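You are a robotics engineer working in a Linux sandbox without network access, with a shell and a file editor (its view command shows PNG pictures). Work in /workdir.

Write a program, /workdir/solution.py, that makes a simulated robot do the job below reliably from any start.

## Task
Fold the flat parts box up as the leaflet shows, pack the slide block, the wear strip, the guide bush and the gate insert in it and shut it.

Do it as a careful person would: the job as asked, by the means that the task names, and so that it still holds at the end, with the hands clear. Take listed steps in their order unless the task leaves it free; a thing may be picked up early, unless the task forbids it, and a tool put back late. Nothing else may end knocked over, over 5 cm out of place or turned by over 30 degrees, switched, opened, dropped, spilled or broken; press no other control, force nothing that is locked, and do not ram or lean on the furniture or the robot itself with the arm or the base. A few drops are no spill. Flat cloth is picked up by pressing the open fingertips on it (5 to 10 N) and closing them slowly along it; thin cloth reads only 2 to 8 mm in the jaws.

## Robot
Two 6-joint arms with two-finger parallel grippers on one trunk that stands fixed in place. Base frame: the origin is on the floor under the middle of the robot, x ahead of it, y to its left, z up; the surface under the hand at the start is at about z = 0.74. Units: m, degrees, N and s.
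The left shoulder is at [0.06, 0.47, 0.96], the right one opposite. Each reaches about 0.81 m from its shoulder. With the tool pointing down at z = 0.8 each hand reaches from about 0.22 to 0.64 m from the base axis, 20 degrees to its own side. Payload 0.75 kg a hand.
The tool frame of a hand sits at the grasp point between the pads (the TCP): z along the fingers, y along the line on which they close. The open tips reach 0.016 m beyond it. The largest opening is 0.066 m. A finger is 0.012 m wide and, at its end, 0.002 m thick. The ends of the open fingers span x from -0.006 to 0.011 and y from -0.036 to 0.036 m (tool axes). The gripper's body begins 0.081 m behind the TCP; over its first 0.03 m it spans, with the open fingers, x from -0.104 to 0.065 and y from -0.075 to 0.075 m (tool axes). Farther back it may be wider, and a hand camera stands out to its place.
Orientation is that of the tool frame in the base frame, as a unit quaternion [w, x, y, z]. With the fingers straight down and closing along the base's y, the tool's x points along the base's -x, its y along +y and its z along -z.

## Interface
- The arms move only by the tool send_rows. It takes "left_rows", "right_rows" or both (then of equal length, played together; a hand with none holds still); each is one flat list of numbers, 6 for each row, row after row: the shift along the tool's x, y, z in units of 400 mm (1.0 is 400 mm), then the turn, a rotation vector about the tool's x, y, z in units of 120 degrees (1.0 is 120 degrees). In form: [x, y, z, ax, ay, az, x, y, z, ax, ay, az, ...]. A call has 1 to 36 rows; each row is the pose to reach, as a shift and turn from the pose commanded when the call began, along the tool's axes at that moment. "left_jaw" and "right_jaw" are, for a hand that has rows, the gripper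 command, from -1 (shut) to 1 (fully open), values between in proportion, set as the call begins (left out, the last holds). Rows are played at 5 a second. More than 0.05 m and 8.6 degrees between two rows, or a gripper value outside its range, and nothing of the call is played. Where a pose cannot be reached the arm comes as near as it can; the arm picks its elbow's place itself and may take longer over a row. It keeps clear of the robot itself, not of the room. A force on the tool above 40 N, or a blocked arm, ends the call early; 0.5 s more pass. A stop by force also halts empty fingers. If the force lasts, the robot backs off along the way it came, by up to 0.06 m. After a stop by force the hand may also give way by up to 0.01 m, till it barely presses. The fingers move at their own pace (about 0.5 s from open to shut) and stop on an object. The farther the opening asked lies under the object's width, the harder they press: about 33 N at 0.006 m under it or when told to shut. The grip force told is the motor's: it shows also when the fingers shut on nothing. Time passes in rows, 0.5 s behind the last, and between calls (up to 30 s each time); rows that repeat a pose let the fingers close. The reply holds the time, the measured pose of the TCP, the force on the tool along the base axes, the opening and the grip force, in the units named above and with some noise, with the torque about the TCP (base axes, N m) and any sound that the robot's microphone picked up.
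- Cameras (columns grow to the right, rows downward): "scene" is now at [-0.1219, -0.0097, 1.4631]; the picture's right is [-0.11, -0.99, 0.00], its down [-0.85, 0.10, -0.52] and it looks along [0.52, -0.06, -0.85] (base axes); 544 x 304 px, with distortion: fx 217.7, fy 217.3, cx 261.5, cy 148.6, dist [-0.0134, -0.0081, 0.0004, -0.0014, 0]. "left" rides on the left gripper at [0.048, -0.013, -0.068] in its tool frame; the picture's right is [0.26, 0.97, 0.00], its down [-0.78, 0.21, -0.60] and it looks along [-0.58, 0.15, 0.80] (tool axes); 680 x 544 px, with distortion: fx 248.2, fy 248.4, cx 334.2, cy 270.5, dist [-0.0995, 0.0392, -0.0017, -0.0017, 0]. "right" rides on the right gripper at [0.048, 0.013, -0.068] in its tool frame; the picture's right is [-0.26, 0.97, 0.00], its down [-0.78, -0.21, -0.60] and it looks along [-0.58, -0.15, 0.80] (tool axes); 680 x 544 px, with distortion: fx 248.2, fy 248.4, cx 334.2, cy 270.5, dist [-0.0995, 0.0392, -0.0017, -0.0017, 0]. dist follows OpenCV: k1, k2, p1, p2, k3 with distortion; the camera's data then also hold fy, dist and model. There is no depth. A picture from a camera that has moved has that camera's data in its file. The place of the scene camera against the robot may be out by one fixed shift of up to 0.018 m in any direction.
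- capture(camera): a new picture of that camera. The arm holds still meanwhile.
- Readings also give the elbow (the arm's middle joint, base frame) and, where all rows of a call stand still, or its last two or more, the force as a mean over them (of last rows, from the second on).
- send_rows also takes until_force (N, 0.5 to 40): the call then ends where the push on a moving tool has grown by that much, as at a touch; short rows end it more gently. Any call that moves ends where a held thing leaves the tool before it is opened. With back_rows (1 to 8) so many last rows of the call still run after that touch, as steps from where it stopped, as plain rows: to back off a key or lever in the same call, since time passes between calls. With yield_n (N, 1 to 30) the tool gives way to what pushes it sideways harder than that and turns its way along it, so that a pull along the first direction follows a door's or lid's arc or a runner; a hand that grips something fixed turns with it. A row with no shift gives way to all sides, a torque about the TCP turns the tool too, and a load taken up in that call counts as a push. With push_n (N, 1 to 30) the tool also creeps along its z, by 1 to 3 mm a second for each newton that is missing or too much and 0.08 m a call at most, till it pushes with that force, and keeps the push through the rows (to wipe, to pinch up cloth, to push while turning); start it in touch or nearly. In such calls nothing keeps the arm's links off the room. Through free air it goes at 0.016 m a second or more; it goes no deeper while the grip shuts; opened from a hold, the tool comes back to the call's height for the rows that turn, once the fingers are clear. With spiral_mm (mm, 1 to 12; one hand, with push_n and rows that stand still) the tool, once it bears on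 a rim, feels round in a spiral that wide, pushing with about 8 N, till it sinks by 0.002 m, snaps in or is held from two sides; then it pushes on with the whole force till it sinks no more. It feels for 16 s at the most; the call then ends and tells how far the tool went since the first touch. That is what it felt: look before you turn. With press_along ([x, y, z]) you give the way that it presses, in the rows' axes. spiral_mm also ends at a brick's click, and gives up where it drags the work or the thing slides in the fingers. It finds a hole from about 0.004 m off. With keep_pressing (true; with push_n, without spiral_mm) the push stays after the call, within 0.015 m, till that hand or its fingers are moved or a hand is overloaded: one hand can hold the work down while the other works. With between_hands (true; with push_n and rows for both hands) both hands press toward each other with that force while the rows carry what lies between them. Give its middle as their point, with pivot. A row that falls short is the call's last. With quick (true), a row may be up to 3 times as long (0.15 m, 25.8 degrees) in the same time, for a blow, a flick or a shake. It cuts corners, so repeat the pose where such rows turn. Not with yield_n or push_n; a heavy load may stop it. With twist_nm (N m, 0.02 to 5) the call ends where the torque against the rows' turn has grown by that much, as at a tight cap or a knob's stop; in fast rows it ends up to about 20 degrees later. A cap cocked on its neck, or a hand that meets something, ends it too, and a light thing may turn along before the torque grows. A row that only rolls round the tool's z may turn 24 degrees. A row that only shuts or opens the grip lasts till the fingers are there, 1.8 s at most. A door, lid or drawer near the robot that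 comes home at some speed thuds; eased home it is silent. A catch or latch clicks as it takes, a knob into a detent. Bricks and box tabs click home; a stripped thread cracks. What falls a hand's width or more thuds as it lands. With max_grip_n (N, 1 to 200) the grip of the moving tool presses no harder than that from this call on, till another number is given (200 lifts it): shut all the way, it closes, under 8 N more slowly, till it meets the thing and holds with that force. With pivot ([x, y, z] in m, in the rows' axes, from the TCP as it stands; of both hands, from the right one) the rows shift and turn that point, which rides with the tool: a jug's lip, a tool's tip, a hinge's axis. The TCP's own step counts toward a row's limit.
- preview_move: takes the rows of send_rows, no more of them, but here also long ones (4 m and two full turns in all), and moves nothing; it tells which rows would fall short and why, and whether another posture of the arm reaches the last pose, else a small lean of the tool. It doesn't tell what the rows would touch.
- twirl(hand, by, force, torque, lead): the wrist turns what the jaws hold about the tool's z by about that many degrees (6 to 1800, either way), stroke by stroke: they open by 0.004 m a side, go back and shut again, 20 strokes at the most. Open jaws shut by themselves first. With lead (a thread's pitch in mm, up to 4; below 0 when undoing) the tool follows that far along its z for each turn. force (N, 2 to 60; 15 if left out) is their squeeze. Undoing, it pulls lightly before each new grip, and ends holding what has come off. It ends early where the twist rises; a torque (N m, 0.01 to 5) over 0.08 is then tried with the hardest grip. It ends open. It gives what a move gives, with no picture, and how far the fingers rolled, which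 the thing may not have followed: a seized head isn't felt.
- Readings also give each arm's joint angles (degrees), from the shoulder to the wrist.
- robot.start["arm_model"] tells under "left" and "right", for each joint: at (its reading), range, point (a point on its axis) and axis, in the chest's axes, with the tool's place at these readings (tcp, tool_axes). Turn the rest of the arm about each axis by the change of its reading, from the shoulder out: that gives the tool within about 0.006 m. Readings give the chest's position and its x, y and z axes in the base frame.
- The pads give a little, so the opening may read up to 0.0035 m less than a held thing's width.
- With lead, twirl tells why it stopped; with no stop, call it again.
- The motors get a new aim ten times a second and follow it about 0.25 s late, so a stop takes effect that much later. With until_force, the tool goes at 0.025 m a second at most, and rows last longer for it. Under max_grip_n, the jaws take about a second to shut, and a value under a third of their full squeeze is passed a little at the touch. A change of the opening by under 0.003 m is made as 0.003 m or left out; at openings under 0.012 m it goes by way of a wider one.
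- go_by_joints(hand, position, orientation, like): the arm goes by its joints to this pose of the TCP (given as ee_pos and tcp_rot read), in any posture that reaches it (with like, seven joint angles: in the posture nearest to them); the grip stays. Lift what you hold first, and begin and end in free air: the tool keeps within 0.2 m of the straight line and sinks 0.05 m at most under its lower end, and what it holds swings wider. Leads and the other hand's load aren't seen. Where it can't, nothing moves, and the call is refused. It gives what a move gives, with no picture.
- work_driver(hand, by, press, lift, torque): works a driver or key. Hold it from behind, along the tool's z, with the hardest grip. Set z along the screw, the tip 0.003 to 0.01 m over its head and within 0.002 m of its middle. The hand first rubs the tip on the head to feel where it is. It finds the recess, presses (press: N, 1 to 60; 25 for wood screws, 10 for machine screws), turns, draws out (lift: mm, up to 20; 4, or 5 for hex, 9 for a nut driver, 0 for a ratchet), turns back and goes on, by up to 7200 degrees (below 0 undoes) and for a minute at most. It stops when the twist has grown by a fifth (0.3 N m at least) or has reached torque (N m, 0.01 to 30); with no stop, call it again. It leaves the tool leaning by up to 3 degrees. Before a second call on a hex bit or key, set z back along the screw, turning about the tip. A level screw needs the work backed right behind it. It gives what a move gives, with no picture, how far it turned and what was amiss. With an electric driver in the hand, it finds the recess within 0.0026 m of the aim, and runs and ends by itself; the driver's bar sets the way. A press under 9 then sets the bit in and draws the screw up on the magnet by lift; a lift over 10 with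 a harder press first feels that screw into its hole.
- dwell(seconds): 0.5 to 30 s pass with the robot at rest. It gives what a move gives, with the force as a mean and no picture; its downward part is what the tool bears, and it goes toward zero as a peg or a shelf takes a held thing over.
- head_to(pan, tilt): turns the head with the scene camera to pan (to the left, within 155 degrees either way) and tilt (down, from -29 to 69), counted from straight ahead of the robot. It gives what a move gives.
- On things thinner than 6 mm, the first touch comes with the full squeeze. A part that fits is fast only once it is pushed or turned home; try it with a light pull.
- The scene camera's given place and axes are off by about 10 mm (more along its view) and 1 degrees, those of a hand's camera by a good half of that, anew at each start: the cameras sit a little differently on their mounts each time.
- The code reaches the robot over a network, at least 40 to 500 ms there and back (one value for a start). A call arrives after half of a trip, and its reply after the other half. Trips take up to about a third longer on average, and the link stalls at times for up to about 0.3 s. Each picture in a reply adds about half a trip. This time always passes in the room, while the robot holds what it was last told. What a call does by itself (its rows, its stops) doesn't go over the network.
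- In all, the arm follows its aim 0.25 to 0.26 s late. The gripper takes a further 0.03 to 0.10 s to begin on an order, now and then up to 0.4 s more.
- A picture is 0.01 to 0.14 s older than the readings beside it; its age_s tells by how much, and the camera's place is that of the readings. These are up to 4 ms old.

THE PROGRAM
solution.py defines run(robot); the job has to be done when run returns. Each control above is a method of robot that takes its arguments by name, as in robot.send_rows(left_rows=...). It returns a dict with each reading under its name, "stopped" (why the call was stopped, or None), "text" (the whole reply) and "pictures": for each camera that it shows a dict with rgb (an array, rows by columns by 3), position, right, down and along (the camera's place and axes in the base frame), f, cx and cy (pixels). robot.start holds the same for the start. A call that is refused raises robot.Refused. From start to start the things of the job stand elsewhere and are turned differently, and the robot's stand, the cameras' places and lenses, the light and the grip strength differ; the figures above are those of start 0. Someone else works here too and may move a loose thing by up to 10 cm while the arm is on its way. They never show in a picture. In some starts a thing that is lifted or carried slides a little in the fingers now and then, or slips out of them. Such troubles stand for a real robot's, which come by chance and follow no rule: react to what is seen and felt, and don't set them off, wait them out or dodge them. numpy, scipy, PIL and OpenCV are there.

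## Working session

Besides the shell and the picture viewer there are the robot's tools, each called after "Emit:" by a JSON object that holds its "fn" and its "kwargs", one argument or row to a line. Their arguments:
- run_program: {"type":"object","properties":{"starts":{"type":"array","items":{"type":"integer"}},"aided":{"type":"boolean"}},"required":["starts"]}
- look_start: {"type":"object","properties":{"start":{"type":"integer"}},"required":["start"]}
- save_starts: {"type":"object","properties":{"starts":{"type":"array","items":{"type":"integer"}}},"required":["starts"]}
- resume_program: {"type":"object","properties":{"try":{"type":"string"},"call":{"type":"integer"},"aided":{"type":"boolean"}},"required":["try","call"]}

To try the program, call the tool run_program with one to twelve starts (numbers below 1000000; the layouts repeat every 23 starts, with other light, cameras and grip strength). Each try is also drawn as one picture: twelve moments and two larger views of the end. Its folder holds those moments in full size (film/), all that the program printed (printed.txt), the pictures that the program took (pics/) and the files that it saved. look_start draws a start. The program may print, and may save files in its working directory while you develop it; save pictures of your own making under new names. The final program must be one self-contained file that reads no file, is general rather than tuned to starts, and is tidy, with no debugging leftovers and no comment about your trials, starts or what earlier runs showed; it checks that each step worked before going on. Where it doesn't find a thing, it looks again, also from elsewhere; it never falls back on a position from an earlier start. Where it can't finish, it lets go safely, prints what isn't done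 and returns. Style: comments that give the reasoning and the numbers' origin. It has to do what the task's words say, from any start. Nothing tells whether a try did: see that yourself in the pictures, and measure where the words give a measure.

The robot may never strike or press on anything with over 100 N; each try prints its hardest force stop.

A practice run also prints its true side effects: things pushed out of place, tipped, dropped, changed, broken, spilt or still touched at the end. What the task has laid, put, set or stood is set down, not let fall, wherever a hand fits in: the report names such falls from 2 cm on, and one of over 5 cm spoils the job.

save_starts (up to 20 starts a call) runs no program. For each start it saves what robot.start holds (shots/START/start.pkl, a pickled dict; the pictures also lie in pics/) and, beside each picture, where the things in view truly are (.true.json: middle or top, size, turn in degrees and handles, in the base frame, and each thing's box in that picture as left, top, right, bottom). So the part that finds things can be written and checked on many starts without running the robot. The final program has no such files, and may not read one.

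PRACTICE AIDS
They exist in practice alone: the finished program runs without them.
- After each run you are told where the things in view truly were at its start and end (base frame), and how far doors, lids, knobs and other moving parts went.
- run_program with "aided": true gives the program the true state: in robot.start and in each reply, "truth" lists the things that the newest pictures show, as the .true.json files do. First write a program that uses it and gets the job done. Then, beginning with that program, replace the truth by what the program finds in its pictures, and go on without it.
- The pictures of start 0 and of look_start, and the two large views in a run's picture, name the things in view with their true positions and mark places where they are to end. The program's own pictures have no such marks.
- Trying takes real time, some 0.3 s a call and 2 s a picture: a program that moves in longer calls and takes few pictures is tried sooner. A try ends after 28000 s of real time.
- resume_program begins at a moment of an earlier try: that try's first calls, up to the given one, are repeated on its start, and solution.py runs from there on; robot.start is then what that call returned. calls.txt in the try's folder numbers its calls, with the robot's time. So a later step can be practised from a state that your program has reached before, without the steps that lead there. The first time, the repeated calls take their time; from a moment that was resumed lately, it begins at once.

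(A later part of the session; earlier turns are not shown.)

```bash
cd /workdir; cat src/i_fold.py src/j_roll.py src/k_pack.py
```

```text
# ---------------------------------------------------------------- folding with one hand
HOVER = 0.11


class Fork:
    """One finger pins the card beside a crease while the other prises up the flat panel beyond it.

    The blank weighs too little to stay put against a crease, so something must hold it down."""

    def __init__(self, hands, arm, box, name, along):
        self.hands, self.arm = hands, arm
        poses = box.panel_poses()
        parent = poses[PANELS[name][0]]
        point, axis = crease_line(name)
        self.out = parent[:3, :3] @ PANELS[name][1]
        # The front wall is taken by the fold of its hem, since the hem itself stands up by then.
        edge = carry(poses["top"], crease_line("inner")[0]) if name == "front" else carry(poses[name], point + PANELS[name][1] * panel_length(name))
        reach = (edge - carry(parent, point)) @ self.out + CARD / 2 * np.sin(box.folds[name])
        self.inset = min(OPEN - 3.5 * MM - reach, 20 * MM)
        self.span = self.inset + reach
        self.overhang = edge[2] - TABLE + 12 * MM if name == "front" else None
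        self.start = self.pin = carry(parent, point + np.abs(axis) * along + Z * CARD / 2) - self.out * self.inset
        self.flat = -CARD / OPEN   # the tilt with one finger on the card and one on the table
        self.ease, self.side = max((arm.path_ease([self.goal(tilt, OPEN, side=side).T for tilt in np.radians([0, 15, 30, 44])]), side)
                                   for side in (1, -1))
        if min(self.pin[0], edge[0] + (self.pin - carry(parent, point))[0]) < NEAR_LIMIT - 0.01:
            self.ease = min(self.ease, 0)
        self.hover = raised(self.goal(0, OPEN).T, HOVER)

    def goal(self, tilt, opening, press=0, other=0, side=None):
        """The line of the jaws rises by tilt; the pinning finger presses with `press`, the other with `other`."""
        side = side or self.side
        R = axes(self.out * np.sin(tilt) - Z * np.cos(tilt), side * (self.out * np.cos(tilt) + Z * np.sin(tilt)))
        heel = 2 * MM * (tilt > 0)   # a tilted fingertip stands on the outer edge of its 2 mm end
        at = finger(-side, opening + 2 * heel)
        centre = at + (finger(side, opening) - at) * other / max(press + other, 1)
        return Push(placed(self.pin - self.out * heel, R, at), -Z * (press + other), centre)

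    def land(self, press):
        hands, arm = self.hands, self.arm
        T = self.goal(self.flat, OPEN).T
        if self.overhang:
            outside = pose(None, self.out * 18 * MM) @ T
            hands.move(arm, raised(outside, 70 * MM), raised(outside, self.overhang), step=15 * MM, jaw=OPEN)
        else:
            hands.move(arm, raised(T, 50 * MM), step=25 * MM, jaw=OPEN)
        hands.move(arm, raised(T, 6 * MM), step=15 * MM)
        hands.settle(arm)
        hands.play(arm, [T, self.goal(self.flat, OPEN, press / 2, 2), self.goal(self.flat, OPEN, press, 3)])

    def prise(self, span, squeeze, press, tilts, shove):
        """Squeeze the panel's edge toward the pin and tilt the hand: friction takes the edge along.

        The hand also shoves inward. Dragged the other way, the blank would load only the pin."""
        def goal(tilt, other=0):
            push = self.goal(tilt, span, press * (1 - 0.3 * tilt), other)
            push.force -= self.out * min(shove / self.arm.give(push, self.out), 6)
            return push

        self.hands.play(self.arm, [goal(self.flat, 3)] * 3, span - 18 * MM, max_grip_n=squeeze)
        tips(self, 'squeezed (span %.1f)' % (span / MM))  #DBG
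        for part in tilts:
            span = self.arm.width
            self.hands.play(self.arm, [goal(tilt) for tilt in np.radians(part)])
            tips(self, 'tilted')  #DBG

    def slid(self):
        """How far the pinning finger, and the blank under it, has slid."""
        return (carry(self.arm.tool, finger(-self.side, self.arm.width)) - self.start) * [1, 1, 0]

    def lower(self, tilt, press):
        """Let the panel go and put the free finger back on the table; the blank stays where it has slid to."""
        self.pin = self.pin - self.arm.lag(finger(-self.side, self.arm.width)) * [1, 1, 0]
        # Opening the jaws of a steeply tilted hand would drive the pinning finger into the table.
        self.hands.play(self.arm, [self.goal(t, self.arm.width, press) for t in np.linspace(tilt, 16 * DEG, 4)])
        self.hands.play(self.arm, [self.goal(t, OPEN, press) for t in np.linspace(14 * DEG, self.flat, 4)], OPEN)

    def pump(self):
        """Two strokes: the first breaks the crease, the second gets under the edge that then stands up."""
        self.land(18)
        self.prise(self.span, 10, 19, [(-1, 1, 3, 5, 7.5, 10), range(13, 38, 3)], 38 * MM)
        self.lower(37 * DEG, 10)
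        self.prise(self.span - 2 * MM, 7, 15, [range(2, 43, 4)], 19 * MM)

    def leave(self):
        """Open the jaws with the pinning finger kept in place, so that the panel springs back unhindered."""
        arm = self.arm
        T = placed(carry(arm.tool, finger(-self.side, arm.width)) + Z * 3 * MM, arm.aim[:3, :3], finger(-self.side))
        self.hands.move(arm, T, step=12 * MM, jaw=OPEN, max_grip_n=FULL_GRIP)
        self.hands.move(arm, raised(backed(T, 25 * MM), 25 * MM), raised(self.goal(0, OPEN).T, HOVER), step=20 * MM)


class Grip:
    """A panel held by its faces. Turning it presses its parent onto the table, which gives the counter-force."""

    def __init__(self, hands, arm, name, tips, inward, states, sides=(1, -1)):
        """The fingers point along `inward` and end at `tips`, both given in the flat blank."""
        self.hands, self.arm, self.name, self.box = hands, arm, name, states[0]
        poses = [box.panel_poses()[name] for box in states]
        seats = [placed(tips, axes(inward, side * Z)) for side in sides]
        self.ease, self.seat = max(((arm.path_ease([backed(poses[0] @ seat, 35 * MM)] + [T @ seat for T in poses]), seat) for seat in seats),
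                                   key=lambda pair: pair[0])
        self.hover = backed(self.tool(self.box), 30 * MM)
        self.hover = raised(self.hover, max(TABLE + 0.1 - carry(self.hover, TIP)[2], 30 * MM))

    def tool(self, box):
        return box.panel_poses()[self.name] @ self.seat

    def take(self, box, opening, T=None):
        self.box, T = box, self.tool(box) if T is None else T
        self.hands.move(self.arm, raised(backed(T, 35 * MM), 20 * MM), step=25 * MM, jaw=opening, max_grip_n=FULL_GRIP)
        self.hands.move(self.arm, backed(T, 30 * MM))
        self.hands.settle(self.arm)
        self.hands.move(self.arm, T)
        self.hands.set_jaws(self.arm, 0)
        log('   grip %.1f' % (self.arm.width / MM), self.arm.lag() / MM, end='')  #DBG

    def check(self):
        """Card in the jaws reads 1.8 mm, as the pads give; shut on nothing they read 0."""
        if not 0.8 * MM < self.arm.width < 6 * MM:
            raise Mishap(f"the {self.name} is not in the jaws")

    def scoop(self, box, held):
        """Take a panel that stands flatter than the hand can lean: the squeeze brings it up to the state `held`."""
        angle = np.arcsin(-self.tool(held)[2, 2])
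        point, out = crease_line(self.name)[0], PANELS[self.name][1]
        along = carry(self.seat, TIP) - point
        along -= out * np.dot(along, out)
        crossing = carry(box.panel_poses()[self.name], point + along + out * (panel_length(self.name) - 11 * MM))
        T = placed(crossing, self.tool(held)[:3, :3], TIP - Z * 10 * MM)
        T = backed(T, max(TABLE + 3 * MM + 15 * MM * np.cos(angle) - carry(T, TIP)[2], 0) / np.sin(angle))
        self.take(held, 30 * MM, T)
        # The squeeze can bring the panel upright only as the hand rises.
        self.box = self.box.changed(shift=(carry(T, TIP) - carry(self.tool(self.box), TIP)) * [1, 1, 0])
        self.hands.move(self.arm, self.tool(self.box), step=4 * MM)
        log('   risen %.1f' % (self.arm.width / MM), self.arm.lag() / MM)  #DBG
        self.check()

    def bring(self, box, press=0, step=10 * MM):
        n = max(len(line(self.tool(self.box), self.tool(box), step)), int(abs(box.folds[self.name] - self.box.folds[self.name]) / (6 * DEG)))
        # Where the arm is stiff, half a millimetre of error would use up a newton; so the aim also goes a little lower.
        path = [Push(raised(self.tool(blend(self.box, box, k / n)), -0.1 * MM * press), -Z * press) for k in range(n + 1)]
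        self.box = box
        self.hands.play(self.arm, path)

    def bend(self, degrees, press=3):
        self.bring(self.box.changed({self.name: degrees * DEG}), press)

    def take_higher(self, by):
        """Grip again nearer the edge. The panel must stand at rest, or it would lift the box with the finger."""
        self.hands.play(self.arm, [self.tool(self.box)] * 2, 26 * MM)
        self.seat = backed(self.seat, by)
        self.hands.move(self.arm, self.tool(self.box))
        self.hands.set_jaws(self.arm, 0)
        self.check()

    def flatten(self, stages):
        """Beyond 136 degrees the hand cannot lean with the panel; the upper finger presses it on alone.

        A stage is the jaws' opening (mm) and rows of the panel's angle, the hand's lean and the force."""
        upper = -1 if self.seat[2, 1] > 0 else 1
        spot = carry(self.seat, TIP) - Z * CARD / 2

        def goal(opening, angle, lean, force):
            R = self.tool(self.box.changed({self.name: (90 + lean) * DEG}))[:3, :3]
            at = finger(upper, max(opening * MM, CARD))
            point = carry(self.box.changed({self.name: angle * DEG}).panel_poses()[self.name], spot)
            return Push(placed(point, R, at), -Z * force, at)

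        try:
            for opening, rows in stages:
                self.hands.play(self.arm, [goal(opening, *row) for row in rows], opening * MM)
        except Mishap:
            pass   # stopped by force, the panel has been pressed as far as it goes
        log('   flatten', opening, peek(self.hands, self.arm), self.arm.force, self.arm.lag(self.arm.goal.at) / MM)  #DBG
        angle, lean, force = rows[-1]
        self.hands.play(self.arm, [goal(opening, a, min(lean, a - 90), force * max(a - 140, 0) / (angle - 140) / 2)
                                   for a in np.arange(angle, 90, -8)])
        self.hands.move(self.arm, raised(self.arm.aim, 70 * MM), step=20 * MM)

    def release(self, opening):
        T = self.tool(self.box)
        self.hands.play(self.arm, [T] * 2, opening)
        self.hands.move(self.arm, backed(T, 40 * MM), raised(backed(T, 40 * MM), 40 * MM), step=20 * MM)


# A crease springs back to 0.6 of what it was bent beyond 15 degrees, so only a panel pressed nearly
# flat stays upright. The sides' ears meet the walls at 150 degrees; the wings can go to 176.
PRESS_DOWN = [(0, [(140, 46, 6), (144, 46, 10), (146, 46, 12)]), (13, [(148, 46, 12), (148, 46, 12), (150, 40, 14), (151, 40, 16)])]
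PRESS_FLAT = [PRESS_DOWN[0], (13, [(149, 46, 12), (152, 40, 12)]), (20, [(156, 32, 13), (162, 24, 13)]),
              (26, [(167, 15, 13), (172, 8, 14), (176, 5, 15), (176, 5, 15)])]


def edge_grip(hands, arm, name, along, states, depth=22 * MM):
    point, axis = crease_line(name)
    out = PANELS[name][1]
    return Grip(hands, arm, name, point + np.abs(axis) * along + out * (panel_length(name) - depth), -out, states)


def ear_grip(hands, arm, box, name):
    """From above, on the upright side's ear, with ease to roll it in by 165 degrees."""
    side = PANELS[name][0]
    up = PANELS[side][1]
    states = [box.changed({side: 90 * DEG, name: angle}) for angle in np.linspace(box.folds[name], 165 * DEG, 5)]
    return Grip(hands, arm, name, crease_line(name)[0] + PANELS[name][1] * 34 * MM + up * 126 * MM, -up, states)


class Drag:
    """The fingertips press on a flat wing or ear and slide the blank: rubber grips card better than card does wood."""
    PRESS = 12

    def __init__(self, hands, arm, states):
        self.hands, self.arm = hands, arm
        few = states[:-1:3] + states[-1:]

        def merit(seat):
            path = [state.frame @ seat for state in few]
            ease, points = arm.path_ease(path), np.array(path)[:, :3, 3]
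            # Fingertips twist on the card unless they travel some 0.25 m for each radian that it is to turn.
            lacking = 0.25 * np.abs(wrap(np.diff([state.yaw for state in few]))) - np.linalg.norm(np.diff(points, axis=0), axis=1)
            return -9 if ease < 0 else (min(ease, 12 * DEG) - 4 * lacking.clip(0).sum() - 5 * max(NEAR_LIMIT - points[:, 0].min(), 0)
                                        - 0.02 * np.abs(arm.solve(path[0]) - arm.aim_joints).max())

        spots = [(sign * 107, 205) for sign in SIDES.values()]
        spots += [(sign * 116, y) for side, sign in SIDES.items() for y in (-96, 94) if states[0].folds[side + " side"] < 5 * DEG]
        self.seat = max((placed(np.r_[np.array(spot) * MM, CARD], axes(-Z, heading(roll)))
                         for spot in spots for roll in np.radians(np.arange(0, 360, 30))), key=merit)
        self.hover = raised(states[0].frame @ self.seat, HOVER)
        log('   drag', carry(self.seat, TIP)[:2] / MM, '%.2f' % merit(self.seat))  #DBG

    def run(self, states):
        hands, arm = self.hands, self.arm
        path = [states[0].frame @ self.seat]
        for state in states[1:]:
            path += line(path[-1], state.frame @ self.seat, 14 * MM)
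        hands.move(arm, raised(path[0], 6 * MM), step=20 * MM, jaw=20 * MM)
        hands.settle(arm)
        pulls = [Push(T, self.PRESS * (0.3 * unit(T[:3, 3] - last[:3, 3]) - Z)) for last, T in zip(path, path[1:])]
        hands.play(arm, [Push(path[0], -Z * share * self.PRESS) for share in (0, 0.5, 1)] + pulls
                   + [Push(path[-1], -Z * share * self.PRESS) for share in (1, 0.5, 0)])
        hands.move(arm, raised(path[-1], 10 * MM), raised(path[-1], HOVER), step=20 * MM)


class Tow:
    """Once a side stands up, it is the handle by which the box is slid."""

    def __init__(self, hands, arm, states):
        def grip(name):
            lifted = {name: min(states[0].folds[name] + 10 * DEG, 88 * DEG)}
            return edge_grip(hands, arm, name, 0, [state.changed(lifted) for state in states[::3] + states[-1:]])

        self.held = max((grip(name) for name in upright_sides(states[0])), key=lambda grip: grip.ease)
        self.hover = raised(self.held.tool(self.held.box), 80 * MM)

    def run(self, states):
        held = self.held
        states = [state.changed({held.name: held.box.folds[held.name]}) for state in states]
        held.take(states[0], 44 * MM)
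        held.check()
        held.hands.play(held.arm, [Push(held.tool(state), -Z) for state in states])
        held.box = states[-1]
        held.release(44 * MM)


def upright_sides(box):
    return [side + " side" for side in SIDES if box.folds[side + " side"] > 55 * DEG]
# ---------------------------------------------------------------- rolling the front wall
def holding_grip(hands, box):
    """The left hand's hold on the left back ear; it leans 36 degrees to leave the right hand room, its camera up."""
    inward = X * np.cos(36 * DEG) + Y * np.sin(36 * DEG)
    states = [box, box.bent(left_side=93)]
    grips = [Grip(hands, hands.left, "left back ear", np.array([-123, 102, 0]) * MM + Z * CARD / 2, inward, states, (side,))
             for side in (1, -1)]
    return min(grips, key=lambda grip: grip.tool(box)[2, 0])


class Roll:
    """The right hand straddles the front wall, raises it and hooks the inner wall down over the ears.

    Places are in mm and degrees in the box's axes, and are those of the outer fingertip."""
    ALONG = 28   # right of the middle, so that the left hand can press on the wall's other end

    def __init__(self, hands, box):
        self.hands, self.arm, self.box = hands, hands.right, box
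        self.hover = raised(self.straddle(-128, 0, 0, 66), 0.13)

    def straddle(self, y, z, tilt, opening, lean=0):
        """The hand tilts outward over the wall and leans along it, to the right."""
        R = self.box.frame[:3, :3] @ turn(X * tilt * DEG) @ turn(Y * lean * DEG) @ axes(-Z, -Y)
        return placed(carry(self.box.frame, np.array([self.ALONG, y, z]) * MM), R, finger(1, opening * MM))

    @staticmethod
    def under_wall(angle):
        """The fingertip 6 mm below the wall's top on its outer face; the tilt lifts the other finger over the hem."""
        tilt = 32 * np.clip((angle - 40) / 45, 0, 1)
        up = np.array([-np.cos(angle * DEG), np.sin(angle * DEG)])
        foot = np.array([-71.4, 1.4]) + 1.4 * np.array([-up[1], up[0]])
        back = np.array([-np.sin(tilt * DEG), np.cos(tilt * DEG)]) if angle < 90 - tilt else up
        return (*(foot + 55 * up - 6 * back), tilt)

    def ridge(self, y):
        """The left hand's shut tips on the wall's top, their 10 mm end across it."""
        R = self.box.frame[:3, :3] @ leaning(36 * DEG, -X, -X)
        return placed(carry(self.box.frame, np.array([-68, y, 55]) * MM), R, finger(1, 4 * MM))

    def ease(self):
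        rolling = [self.straddle(*self.under_wall(angle), 66) for angle in (20, 55, 90)] + [self.straddle(-73, 17, 0, 10, 27)]
        return min(self.arm.path_ease(rolling), self.hands.left.ease(self.ridge(-62)), holding_grip(self.hands, self.box).ease)

    def play(self, rows, push=0, **options):
        self.hands.play(self.arm, [Push(self.straddle(*row), self.box.frame[:3, 1] * push) for row in rows], **options)
        log('    ', peek(self.hands, self.arm), fing(self.arm, self.box), self.hands.left.lag() / MM)  #DBG

    def raise_wall(self, hold):
        hands, start = self.hands, self.box.folds["front"] / DEG
        y, z, tilt = self.under_wall(start)
        T = self.straddle(y - 6, z, tilt, 66)
        outside = self.straddle(y - 12, z, tilt, 66)
        hands.move(self.arm, raised(outside, 70 * MM), raised(outside, 20 * MM), step=20 * MM, jaw=OPEN)
        hands.move(self.arm, T)
        hands.settle(self.arm)
        self.play([(*self.under_wall(angle), 66) for angle in np.arange(start, max(47, start + 1), 4)], 1)
        # Only an upright side lets the inner wall pass; the press keeps the box from sliding.
        hold.bring(hold.box.bent(left_side=93), 10)
        hands.play(hands.left, [Push(hold.tool(hold.box), -Z * 18)] * 2)
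        self.play([(*self.under_wall(angle), 66) for angle in np.arange(90, max(47, start), -4)[::-1]], 3)

    def hook(self):
        """Close the inner finger onto the hem, which now points into the box, and take it down along the wall."""
        upright = self.under_wall(90)
        for opening in (55, 44, 34):
            self.play([(*upright, opening)], 3, jaw=opening * MM, max_grip_n=FULL_GRIP)
        y, z, _ = self.under_wall(86)
        self.play([(y, z - k / 2, 32 - 4 * k, 34, 3.3 * k) for k in range(1, 9)], 1)
        self.play([(y + 2, z, 0, w, 27) for z, w in ((42, 30), (38, 27), (34, 25), (30, 24))], 1, jaw=20 * MM, max_grip_n=10)
        self.play([(-74, z, 0, w, 27) for z, w in ((26, 22), (22, 20), (18, 18), (17, 16))], 1, jaw=12 * MM, max_grip_n=15)
        self.play([(-72.8, 17, 0, 10, 27)] * 4, jaw=0, max_grip_n=25)
        if not 5 * MM < self.arm.width < 14 * MM:
            raise Mishap("the inner wall did not come down between the fingers")

    def lock(self):
        """Squeezing brings the tabs over their slots; with the squeeze eased, a press on the wall's top sends them home."""
        hands, left = self.hands, self.hands.left
        T = self.ridge(carry(inverse(self.box.frame) @ self.arm.tool, finger(1, self.arm.width))[1] / MM + 5.5)
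        hands.move(left, raised(backed(T, 50 * MM), 30 * MM), step=25 * MM, jaw=0)
        hands.move(left, raised(T, 8 * MM))
        hands.settle(left)
        clicks = hands.clicks
        hands.play(left, [Push(raised(T, -0.1 * MM * force), -Z * force) for force in (0, 6, 12, 17, 21, 24, 24)])
        for _ in range(4):
            for opening, squeeze in ((0, 3), (12 * MM, FULL_GRIP), (0, FULL_GRIP)):
                hands.set_jaws(self.arm, opening, squeeze)
                log('     lock', peek(hands, left), '%.1f' % (self.arm.width / MM), left.force, left.lag() / MM)  #DBG
            if hands.clicks >= clicks + 2:
                break
        hands.play(left, [Push(T, -Z * force) for force in (18, 10, 3)])
        hands.move(left, backed(T, 20 * MM), raised(backed(T, 80 * MM), 40 * MM), step=20 * MM)

    def leave(self):
        self.hands.set_jaws(self.arm, 22 * MM)
        self.hands.move(self.arm, raised(self.arm.aim, 0.12), step=15 * MM)
# ---------------------------------------------------------------- packing
# name: size (mm), its place in the box (mm). The long parts go in the back row, as the hand leans
# in over the front wall; all stay 15 mm clear of where wings and flap come down.
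PARTS = {
    "slide block": ((50, 32, 18), (-35, 23)),
    "wear strip": ((54, 28, 16), (35, 23)),
    "guide bush": ((36, 36, 18), (-35, -25)),
    "gate insert": ((34, 34, 17), (35, -25)),
}
CARRY_HEIGHT = 64 * MM   # the walls are 52 mm high


class Transfer:
    """One way to take a part and set it in the box; the hand leans, as the box is at the end of its reach."""

    def __init__(self, arm, name, part, box, toward, side, lean, way):
        size, place = PARTS[name]
        self.width = np.abs(np.cross(toward, Z)) @ size * MM if name != "guide bush" else size[0] * MM
        R = leaning(lean, toward, side * np.cross(toward, Z))
        seat = placed(R @ Z * (size[2] * MM / 2 - 4.5 * MM) / np.cos(lean), R)
        target = box.frame @ pose(turn(Z * (-np.pi / 2 - np.arctan2(toward[1], toward[0]))), np.r_[place, size[2] / 2] * MM + Z * CARD)
        self.pick, self.place = part @ seat, target @ seat
        swing = rotvec_of(target[:3, :3] @ part[:3, :3].T)[2]
        swing -= 2 * np.pi * np.sign(swing) * way
        height = TABLE + CARRY_HEIGHT + size[2] * MM / 2
        n = int(max(np.linalg.norm(target[:2, 3] - part[:2, 3]) / (20 * MM), abs(swing) / (7 * DEG))) + 1
        self.path = [pose(turn(Z * swing * k / n) @ part[:3, :3], np.r_[part[:2, 3] + (target[:2, 3] - part[:2, 3]) * k / n, height]) @ seat
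                     for k in range(n + 1)]
        self.ease = arm.path_ease([self.pick] + self.path + [self.place])
        self.room = clearance(self.place, self.width + 8 * MM, box.rims(["top", "left side", "right side"]))


def floor_pin(arm, box):
    """The shut fingers on the floor, leaning in over the front wall, clear of the other hand; with their ease."""
    poses = [box.frame @ placed(np.array([-25 * MM, -10 * MM, CARD]), leaning(28 * DEG, -Y, side * X)) for side in (1, -1)]
    return max(((min(arm.ease(T), arm.ease(raised(T, HOVER))), T) for T in poses), key=lambda pair: pair[0])


def packing_ease(arm, box):
    """Ease of the left hand over the box's far corners."""
    return min(max(arm.ease(box.frame @ placed(np.array([x, 23, 7]) * MM, leaning(lean * DEG, -Y, side * X)))
                   for lean in (16, 25, 34) for side in (1, -1)) for x in (-35, 35))


def best_transfer(arm, name, part, box):
    directions = np.radians(np.arange(0, 360, 30 if name == "guide bush" else 90))
    leans = np.radians((6, 12, 18, 24) if PARTS[name][1][1] < 0 else (16, 22, 28, 34))
    choice = [Transfer(arm, name, part, box, heading(d), side, lean, way) for d in directions for side in (1, -1) for lean in leans for way in (0, 1)]
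    # A grip across the length leaves only 6 mm beside each finger, so it is second choice.
    return max(choice, key=lambda t: min(t.ease, 10 * DEG, t.room / MM * DEG) - 7 * DEG * (t.width > 40 * MM) - 0.1 * DEG * len(t.path))
```

```bash
cd /workdir; cat src/m_shut.py src/n_job.py
```

```text
# ---------------------------------------------------------------- shutting the lid
class Lid:
    """One finger pushes the lid over from behind while the other tucks the flap in ahead of it.

    A state is the back wall's angle, the lid's, and how far the hand's lean lags behind the lid (degrees)."""
    PUSH = [(75, 12, 30), (89, 28, 50), (90, 55, 93)]
    DOWN = [(85, 83, 46), (87, 83, 70), (88, 85, 95), (89, 93, 92)]

    def __init__(self, hands, arm, box):
        self.hands, self.arm, self.box = hands, arm, box
        self.start = (box.folds["back"] / DEG, box.folds["lid"] / DEG, 15)
        self.ease, self.side = max((self.ease_with(side), side) for side in (1, -1))
        self.approach = self.behind(*self.start, 0, gap=14).T
        self.hover = raised(backed(self.approach, 60 * MM), 50 * MM)

    def ease_with(self, side):
        self.side = side
        return self.arm.path_ease([self.behind(*state, 0).T for state in [self.start] + self.PUSH + self.DOWN])

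    def behind(self, back, lid, lag, opening, gap=0, press=0):
        """The pushing fingertip on the lid's outer face, 32 mm from the flap."""
        panel = self.box.bent(back=back, lid=lid).panel_poses()["lid"]
        R = self.box.frame[:3, :3] @ turn(X * (back + lid - 90 - lag) * DEG) @ axes(-Z, self.side * Y)
        at = finger(self.side, opening)
        return Push(placed(carry(panel, crease_line("flap")[0] * Y - np.array([0, 32, gap]) * MM), R, at), panel[:3, 2] * press, at)

    def through(self, states, opening, **more):
        path = []
        for a, b in zip(np.array(states), np.array(states[1:])):
            n = int(abs(b[0] + b[1] - a[0] - a[1]) / 3.5 + abs(b[2] - a[2]) / 8) + 1
            path += [self.behind(*(a + (b - a) * (k + 1) / n), opening, **more) for k in range(n)]
        self.hands.play(self.arm, path)
        log('    ', peek(self.hands, self.arm), self.arm.lag() / MM)  #DBG

    def pinch(self, back, lid, flap, pull):
        """One tip behind the lid and one outside the flap, and the opening that this takes."""
        poses = self.box.bent(back=back, lid=lid, flap=flap).panel_poses()
        crease = crease_line("flap")[0] * Y
        on_lid, on_flap = carry(poses["lid"], crease - Y * 32 * MM), carry(poses["flap"], crease + Y * 26 * MM)
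        across = on_lid - on_flap
        opening, R = np.linalg.norm(across), axes(np.cross(across, self.box.frame[:3, 0]), self.side * across)
        at = finger(self.side, opening)
        return Push(placed(on_lid, R, at), self.box.frame[:3, 1] * pull, at), opening

    def push_over(self):
        hands, arm = self.hands, self.arm
        hands.move(arm, backed(self.approach, 55 * MM), jaw=0, max_grip_n=FULL_GRIP)
        hands.settle(arm)
        hands.move(arm, self.approach)
        self.through([self.start] + self.PUSH, 0, gap=2)
        for opening in np.array([15, 30, 45, 58]) * MM:
            hands.play(arm, [self.behind(*self.PUSH[-1], opening)], opening)
        hands.play(arm, [self.behind(90, 55, lag, opening) for lag in (87, 80, 73, 68)])
        hands.settle(arm, finger(self.side, opening))

    def tuck(self):
        """The flap rests wide open, so that its spring holds the shut lid; it is pinched in only to pass the wall."""
        hands, arm = self.hands, self.arm
        for back, flap, pull in ((89, 65, 0.3), (87, 78, 0.7), (85, 90, 1.1), (84, 102, 1.5)):
            goal, opening = self.pinch(back, 146 - back, flap, pull)
            hands.play(arm, [goal] * 2, opening)
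        log('     pinched', peek(hands, arm), arm.lag() / MM)  #DBG
        for lids in ((65, 68, 71, 73), (75, 77, 79), (80, 82, 84)):
            hands.play(arm, [self.pinch(84, lid, 102, 1.5)[0] for lid in lids])
            log('    ', peek(hands, arm), arm.lag() / MM, arm.force)  #DBG
            if arm.lag()[2] < -6 * MM:
                raise Mishap("the lid has come down on a wall")
        self.through(self.DOWN, opening, press=1)
        hands.play(arm, [self.behind(*self.DOWN[-1], opening, press=force) for force in (4, 6, 6)])
        hands.move(arm, raised(arm.aim, 30 * MM), step=4 * MM)
        hands.move(arm, raised(arm.aim, 70 * MM), step=20 * MM)
# ---------------------------------------------------------------- the job
# Where the box best stands for each step (x, y, yaw). Flat panels are prised up with their crease
# pointing at the right shoulder, as the wrist can lean both ways only about that line; the roll
# and the packing need the box within the left arm's reach too.
FOR_SIDES, FOR_FRONT, FOR_ROLL = (0.335, -0.30, -66), (0.37, -0.27, -150), (0.36, -0.17, -83)
FOR_WINGS, FOR_FLAP, FOR_PACKING = (0.31, -0.335, -65), (0.33, -0.19, -156), (0.33, -0.10, -155)
EARS = {"right front ear": FOR_SIDES, "left front ear": FOR_FRONT, "right back ear": FOR_FRONT, "left back ear": FOR_FRONT}
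GOOD_FIT = 0.62   # share of the borders found; a wrong pose finds under half


class Job:
    def __init__(self, robot):
        self.hands = Hands(robot)
        self.box = self.bench = None
        self.views = []   # pictures of the box since it was last touched
        self.scene_error = np.eye(4)
        self.stumbled = False   # whether the last attempt ended in a mishap

    # ---- seeing
    def scene(self):
        view = View(self.hands.robot.capture(camera="scene")["pictures"]["scene"])
        view.camera = view.camera @ self.scene_error
        height, width = view.hidden.shape
        deck = np.vstack([view.project([(NEAR_LIMIT, y, TABLE) for y in np.linspace(0.6, -0.8, 15)]), (width, height), (0, height)])
        view.hidden |= cv2.fillPoly(np.zeros((height, width), np.uint8), [deck.astype(np.int32)], 1) > 0
        keep(self.hands, view, 'scene')  #DBG
        return view

    def park(self, *arms):
        for arm in arms:
            if apart(arm.aim, PARK[arm.name])[0] > 20 * MM:
                self.hands.go(arm, PARK[arm.name])

    def survey(self):
        """Find the blank, calibrate on it, and map the free table. It must lie still through all of it."""
        hands = self.hands
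        for pan, tilt in ((-15, 54), (-15, 54), (-35, 50), (5, 50)):
            try:
                self.park(*hands.arms)
                hands.take(hands.robot.head_to(pan=pan, tilt=tilt))
                before = search_box(self.scene(), Box(0, 0, 0))
                if before is None:
                    continue
                self.box = calibrate(hands, before)
                scene = self.scene()
                after = search_box(scene, before)
                if after is None or moved(before, after):
                    continue
                given = scene.camera
                scene.camera = self.box.frame @ inverse(after.frame) @ given
                align_camera(scene, self.box, 10 * MM, 3 * MM)
                self.scene_error = inverse(given) @ scene.camera
                calibrated(self)  #DBG
                self.look_over({}, count=2)
                self.bench = Bench([scene, self.scene()], self.box)
                return
            except Mishap as why:
                print("looking again:", why)
                self.let_go()
        raise GiveUp("the flat box was not found")

    def fits(self, unsure, slack, guesses=({},)):
        """Fit the box to the newest pictures, starting from each guess at its folds; True if one agrees with them."""
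        box = max((follow(self.views[-3:], self.box.bent(**guess), unsure, slack) for guess in guesses), key=lambda box: box.support)
        box = judged(self, box, unsure)  #DBG
        good = box.fit > GOOD_FIT and all(box.doubt[name] < 3 * DEG for name in unsure)
        self.box = box if good else self.box
        return good

    def take_overviews(self, unsure, count):
        arm, box = self.hands.right, self.box
        target = np.mean([points.mean(0) for points in (box.rims(["floor", "lid"]), box.rims(unsure or ["floor"]))], 0)
        for _ in range(count):
            self.hands.go(arm, overview(arm, target, box.frame[:3, 1], 0.31, self.views[-2:]))
            self.views.append(self.hands.look(arm))

    def look_over(self, unsure, guesses=({},), count=1):
        """Find the box after it was touched. If it is not as expected, look from elsewhere, then search the table."""
        self.take_overviews(unsure, count)
        if self.fits(unsure, 24 * MM, guesses):
            return
        self.views = self.views[-1:]
        self.take_overviews(unsure, 1)
        if self.fits(unsure, 40 * MM, guesses):
            return
        for widen in (0, 30):
            self.park(*self.hands.arms)
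            self.box = search_box(self.scene(), self.box, self.bench) or self.box
            self.views = []
            self.take_overviews(unsure, 3)
            bent = {name: int(angle / DEG) for name, angle in self.box.folds.items() if widen and angle > 10 * DEG}
            if self.fits({**{name: (angle - widen, angle + widen) for name, angle in bent.items()}, **unsure}, 24 * MM, guesses):
                return
        raise GiveUp("the box cannot be made out")

    def approach(self, T):
        """Bring the right hand over its work, and make sure from there that the box is still where it was."""
        arm, planned = self.hands.right, self.box
        self.hands.go(arm, T)
        self.views.append(self.hands.look(arm))
        if not self.fits({}, 8 * MM):
            self.views = []
            self.look_over({}, count=2)
            self.hands.go(arm, T)
        if moved(planned, self.box):
            raise Mishap("the box has been moved")

    # ---- trying, and trying again
    def let_go(self):
        """Open a little, draw the fingers straight out and rise; the left hand goes home."""
        hands = self.hands
        for arm in hands.arms:
            for _ in range(3):
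                try:
                    arm.restart()
                    if carry(arm.tool, TIP)[2] < TABLE + 0.16:
                        hands.move(arm, raised(arm.aim, 3 * MM), jaw=min(arm.width + 14 * MM, OPEN), max_grip_n=FULL_GRIP)
                        hands.move(arm, backed(arm.aim, 40 * MM), raised(backed(arm.aim, 40 * MM), 60 * MM))
                    if arm is hands.left:
                        self.park(arm)
                    break
                except Mishap as why:
                    print("letting go:", why)

    def attempt(self, action, unsure, guesses=({},)):
        """Do something to the box, then see what has come of it."""
        hands, self.stumbled = self.hands, False
        for step in (action, lambda: None, lambda: None):
            try:
                step()
                self.views = [hands.look(hands.right)]
                return self.look_over(unsure, guesses)
            except Mishap as why:
                print("mishap:", why)
                log('  MISHAP', why)  #DBG
                self.stumbled = True
                self.let_go()
        raise GiveUp("the right hand cannot move freely")

    def stand(self, wanted, ease, drift=(0, 0, 0)):
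        """Slide the box to where the next step has room and ease, unless it has them already."""
        def slide():
            means = (Tow if upright_sides(self.box) else Drag)(self.hands, self.hands.right, self.bench.route(self.box, place))
            self.approach(means.hover)
            means.run(self.bench.route(self.box, place))
            self.box = place.changed(self.box.folds)

        for _ in range(3):
            place = self.bench.stand(self.box, wanted, ease, drift, not self.stumbled)
            if not moved(self.box, place):
                return
            log(' slide to', bstr(place)[:24])  #DBG
            self.attempt(slide, {})

    # ---- folding
    def angle(self, name):
        return self.box.folds[name] / DEG

    def prise_up(self, name, along, wanted, ease=lambda box: np.inf):
        """Bring a flat panel to rest at 20 degrees or more, so that a finger fits under its edge."""
        def fork(box):
            return Fork(self.hands, self.hands.right, box, name, along)

        def pump():
            self.approach(fork(self.box).hover)
            working = fork(self.box)
            try:
                working.pump()
            finally:
                self.box = self.box.changed(shift=working.slid())
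                working.leave()

        drift = -PANELS[name][1] * 35 * MM
        for _ in range(6):
            if self.angle(name) >= 20:
                return
            self.stand(wanted, lambda box: min(fork(box).ease, ease(box.changed(shift=box.frame[:3, :3] @ drift))), drift)
            log(' pump', name)  #DBG
            self.attempt(pump, {name: (-4, 50)})
        if self.angle(name) < 17:
            raise GiveUp(f"the {name} does not come up")

    def crease(self, name, along, wanted, enough, deepest=136, stages=None):
        """Fold a panel until it rests at `enough` degrees."""
        def grip(box, depth=22 * MM):
            states = [box.changed({name: angle * DEG}) for angle in np.linspace(50, deepest, 4)]
            return edge_grip(self.hands, self.hands.right, name, along, states, depth)

        def bend():
            steep = self.angle(name) > 50
            held = grip(self.box, 13 * MM if steep and stages else 22 * MM)
            self.approach(raised(held.tool(self.box.changed({name: 90 * DEG})), 80 * MM) if steep else held.hover)
            if steep:
                held.take(self.box, 40 * MM)
                held.check()
            else:
                held.scoop(self.box, self.box.changed({name: max(self.angle(name) + 10, min(self.angle(name) + 27, 55)) * DEG}))
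            self.box = held.box
            held.bend(90, 2)
            held.bend(deepest)
            if steep and stages:
                return held.flatten(stages)
            held.bend(0.6 * (deepest - 15) + 6, 1)
            if not stages:
                return held.release(44 * MM)
            held.take_higher(9 * MM)
            held.bend(deepest)
            held.flatten(stages)

        for _ in range(4):
            self.prise_up(name, along, wanted, lambda box: grip(box).ease)
            self.stand(wanted, lambda box: grip(box).ease)
            log(' bend', name)  #DBG
            self.attempt(bend, {name: (0, 110), **{ear: (-16, 0) for ear in family(name)[1:]}})
            if self.angle(name) >= enough:
                return
        raise GiveUp(f"the {name} does not stay up")

    def ear(self, name):
        side = PANELS[name][0]

        def grip(box):
            return ear_grip(self.hands, self.hands.right, box, name)

        def turn_in():
            held = grip(self.box)
            self.approach(held.hover)
            rest, upright = self.box.folds[side], self.box.changed({side: 90 * DEG})
            # The open jaws meet the leaning ear half way; their squeeze then sets the side upright.
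            T = held.tool(upright)
            T[:2, 3] += (carry(held.tool(self.box), TIP) - carry(T, TIP))[:2] / 2
            held.take(upright, 44 * MM, T)
            held.check()
            held.bend(163, 10)
            held.bend(92, 8)
            held.release(30 * MM)
            self.box = held.box.changed({side: rest})

        for _ in range(4):
            if self.angle(name) >= 78:
                return
            self.stand(EARS[name], lambda box: grip(box).ease)
            log(' ear', name)  #DBG
            self.attempt(turn_in, {name: (-30, 110)})
        if self.angle(name) < 78:
            raise GiveUp(f"the {name} does not stay in")

    def roll(self):
        hands = self.hands

        def roll_over():
            self.approach(Roll(hands, self.box).hover)
            hold = holding_grip(hands, self.box)
            hands.go(hands.left, hold.hover)
            hold.take(self.box, 26 * MM)
            hold.check()
            hold.bring(self.box.bent(left_side=80), 10)
            self.box, self.views = hold.box, [hands.look(hands.right)]
            self.fits({}, 8 * MM)
            roll = Roll(hands, self.box)
            roll.raise_wall(hold)
            roll.hook()
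            hands.play(hands.left, [Push(hold.tool(hold.box), -Z * force) for force in (12, 6, 0)])
            hold.release(26 * MM)
            roll.lock()
            self.park(hands.left)
            roll.leave()

        locked = dict(front=90, top=80, inner=99, left_side=89, right_side=89, left_front_ear=90, right_front_ear=90)
        for _ in range(4):
            self.prise_up("front", 0, FOR_FRONT)
            self.stand(FOR_ROLL, lambda box: Roll(hands, box).ease())
            log(' roll')  #DBG
            self.attempt(roll_over, {"front": (10, 94)}, (locked, dict(top=5), dict(top=30, inner=80)))
            # Only its tabs can hold the wall upright: left to itself it springs back to 45 degrees.
            if self.angle("front") > 84:
                return
        raise GiveUp("the front wall's tabs are not in their slots")

    def raise_back(self):
        """By the flap, bring back wall and lid upright; they sink back to about 45 degrees."""
        hands, left = self.hands, self.hands.left

        def grip(box):
            return edge_grip(hands, hands.right, "flap", 25 * MM, [box, box.bent(back=45, lid=0), box.bent(back=88, lid=-10)])

        def lift():
            held = grip(self.box)
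            self.approach(held.hover)
            # The empty box would tip up rather than bend.
            _, pin = floor_pin(left, self.box)
            hands.go(left, raised(pin, HOVER))
            hands.move(left, raised(pin, 6 * MM), step=20 * MM, jaw=0)
            hands.play(left, [Push(raised(pin, -0.1 * MM * force), -Z * force) for force in (0, 5, 10, 10)])
            held.take(self.box, 44 * MM)
            held.check()
            for back, lid in ((45, 0), (88, -10), (44, 0)):
                held.bring(held.box.bent(back=back, lid=lid), 0, 15 * MM)
            held.release(44 * MM)
            self.box = held.box
            hands.move(left, raised(pin, 10 * MM), raised(backed(pin, 60 * MM), 60 * MM), step=20 * MM)
            self.park(left)

        for _ in range(3):
            self.stand(FOR_PACKING, lambda box: min(grip(box).ease, floor_pin(left, box)[0], packing_ease(left, box)))
            log(' lift')  #DBG
            self.attempt(lift, {"back": (0, 60), "lid": (-10, 40)})
            if self.angle("back") > 26:
                return
        raise GiveUp("the back wall does not come up")

    def shut(self):
        hands = self.hands

        def close():
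            self.approach(Lid(hands, hands.right, self.box).hover)
            lid = Lid(hands, hands.right, self.box)
            lid.push_over()
            lid.tuck()

        for _ in range(3):
            self.stand(FOR_PACKING, lambda box: Lid(hands, hands.right, box).ease)
            log(' shut')  #DBG
            self.attempt(close, {"lid": (-10, 100)}, (dict(back=88, lid=93, flap=86), dict(back=45, lid=30), dict(back=60, lid=50)))
            if self.angle("back") > 82 and self.angle("back") + self.angle("lid") > 174:
                return
        raise GiveUp("the lid does not stay shut")

    def steps(self):
        return ([("find the box", self.survey)]
                + [(f"raise the {side} side", lambda side=side: self.crease(side + " side", 0, FOR_SIDES, 78, stages=PRESS_DOWN)) for side in SIDES]
                + [(f"turn the {ear} in", lambda ear=ear: self.ear(ear)) for ear in EARS]
                + [("crease the inner wall", lambda: self.crease("inner", 0, FOR_FRONT, 62, 140)),
                   ("roll the front wall and lock its tabs", self.roll)]
                + [(f"fold the {side} wing", lambda side=side: self.crease(side + " wing", 0.2, FOR_WINGS, 85, stages=PRESS_FLAT)) for side in SIDES]
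                + [("fold the flap", lambda: self.crease("flap", 0, FOR_FLAP, 44, 102)), ("raise the back wall", self.raise_back)]
                + [(f"pack the {name}", lambda name=name: self.pack(name)) for name in PARTS]
                + [("shut the lid", self.shut)])


def moved(a, b):
    return np.hypot(a.x - b.x, a.y - b.y) > 10 * MM or abs(wrap(a.yaw - b.yaw)) > 4 * DEG


def run(robot):
    job = Job(robot)
    job, first = begin(job, robot)  #DBG
    left = job.steps()
    left = left[first:LAST]  #DBG
    try:
        while left:
            checkpoint(job, left[0][0])  #DBG
            left[0][1]()
            left.pop(0)
    except (GiveUp, Mishap) as why:
        print(f"Stopped: {why}. Not done: " + "; ".join(what for what, _ in left) + ".")
        log('GAVE UP', left[0][0], why)  #DBG
        job.let_go()
    try:
        job.park(*job.hands.arms)
    except Mishap as why:
        print("The hands could not go home:", why)
    finish(job, left)  #DBG
```

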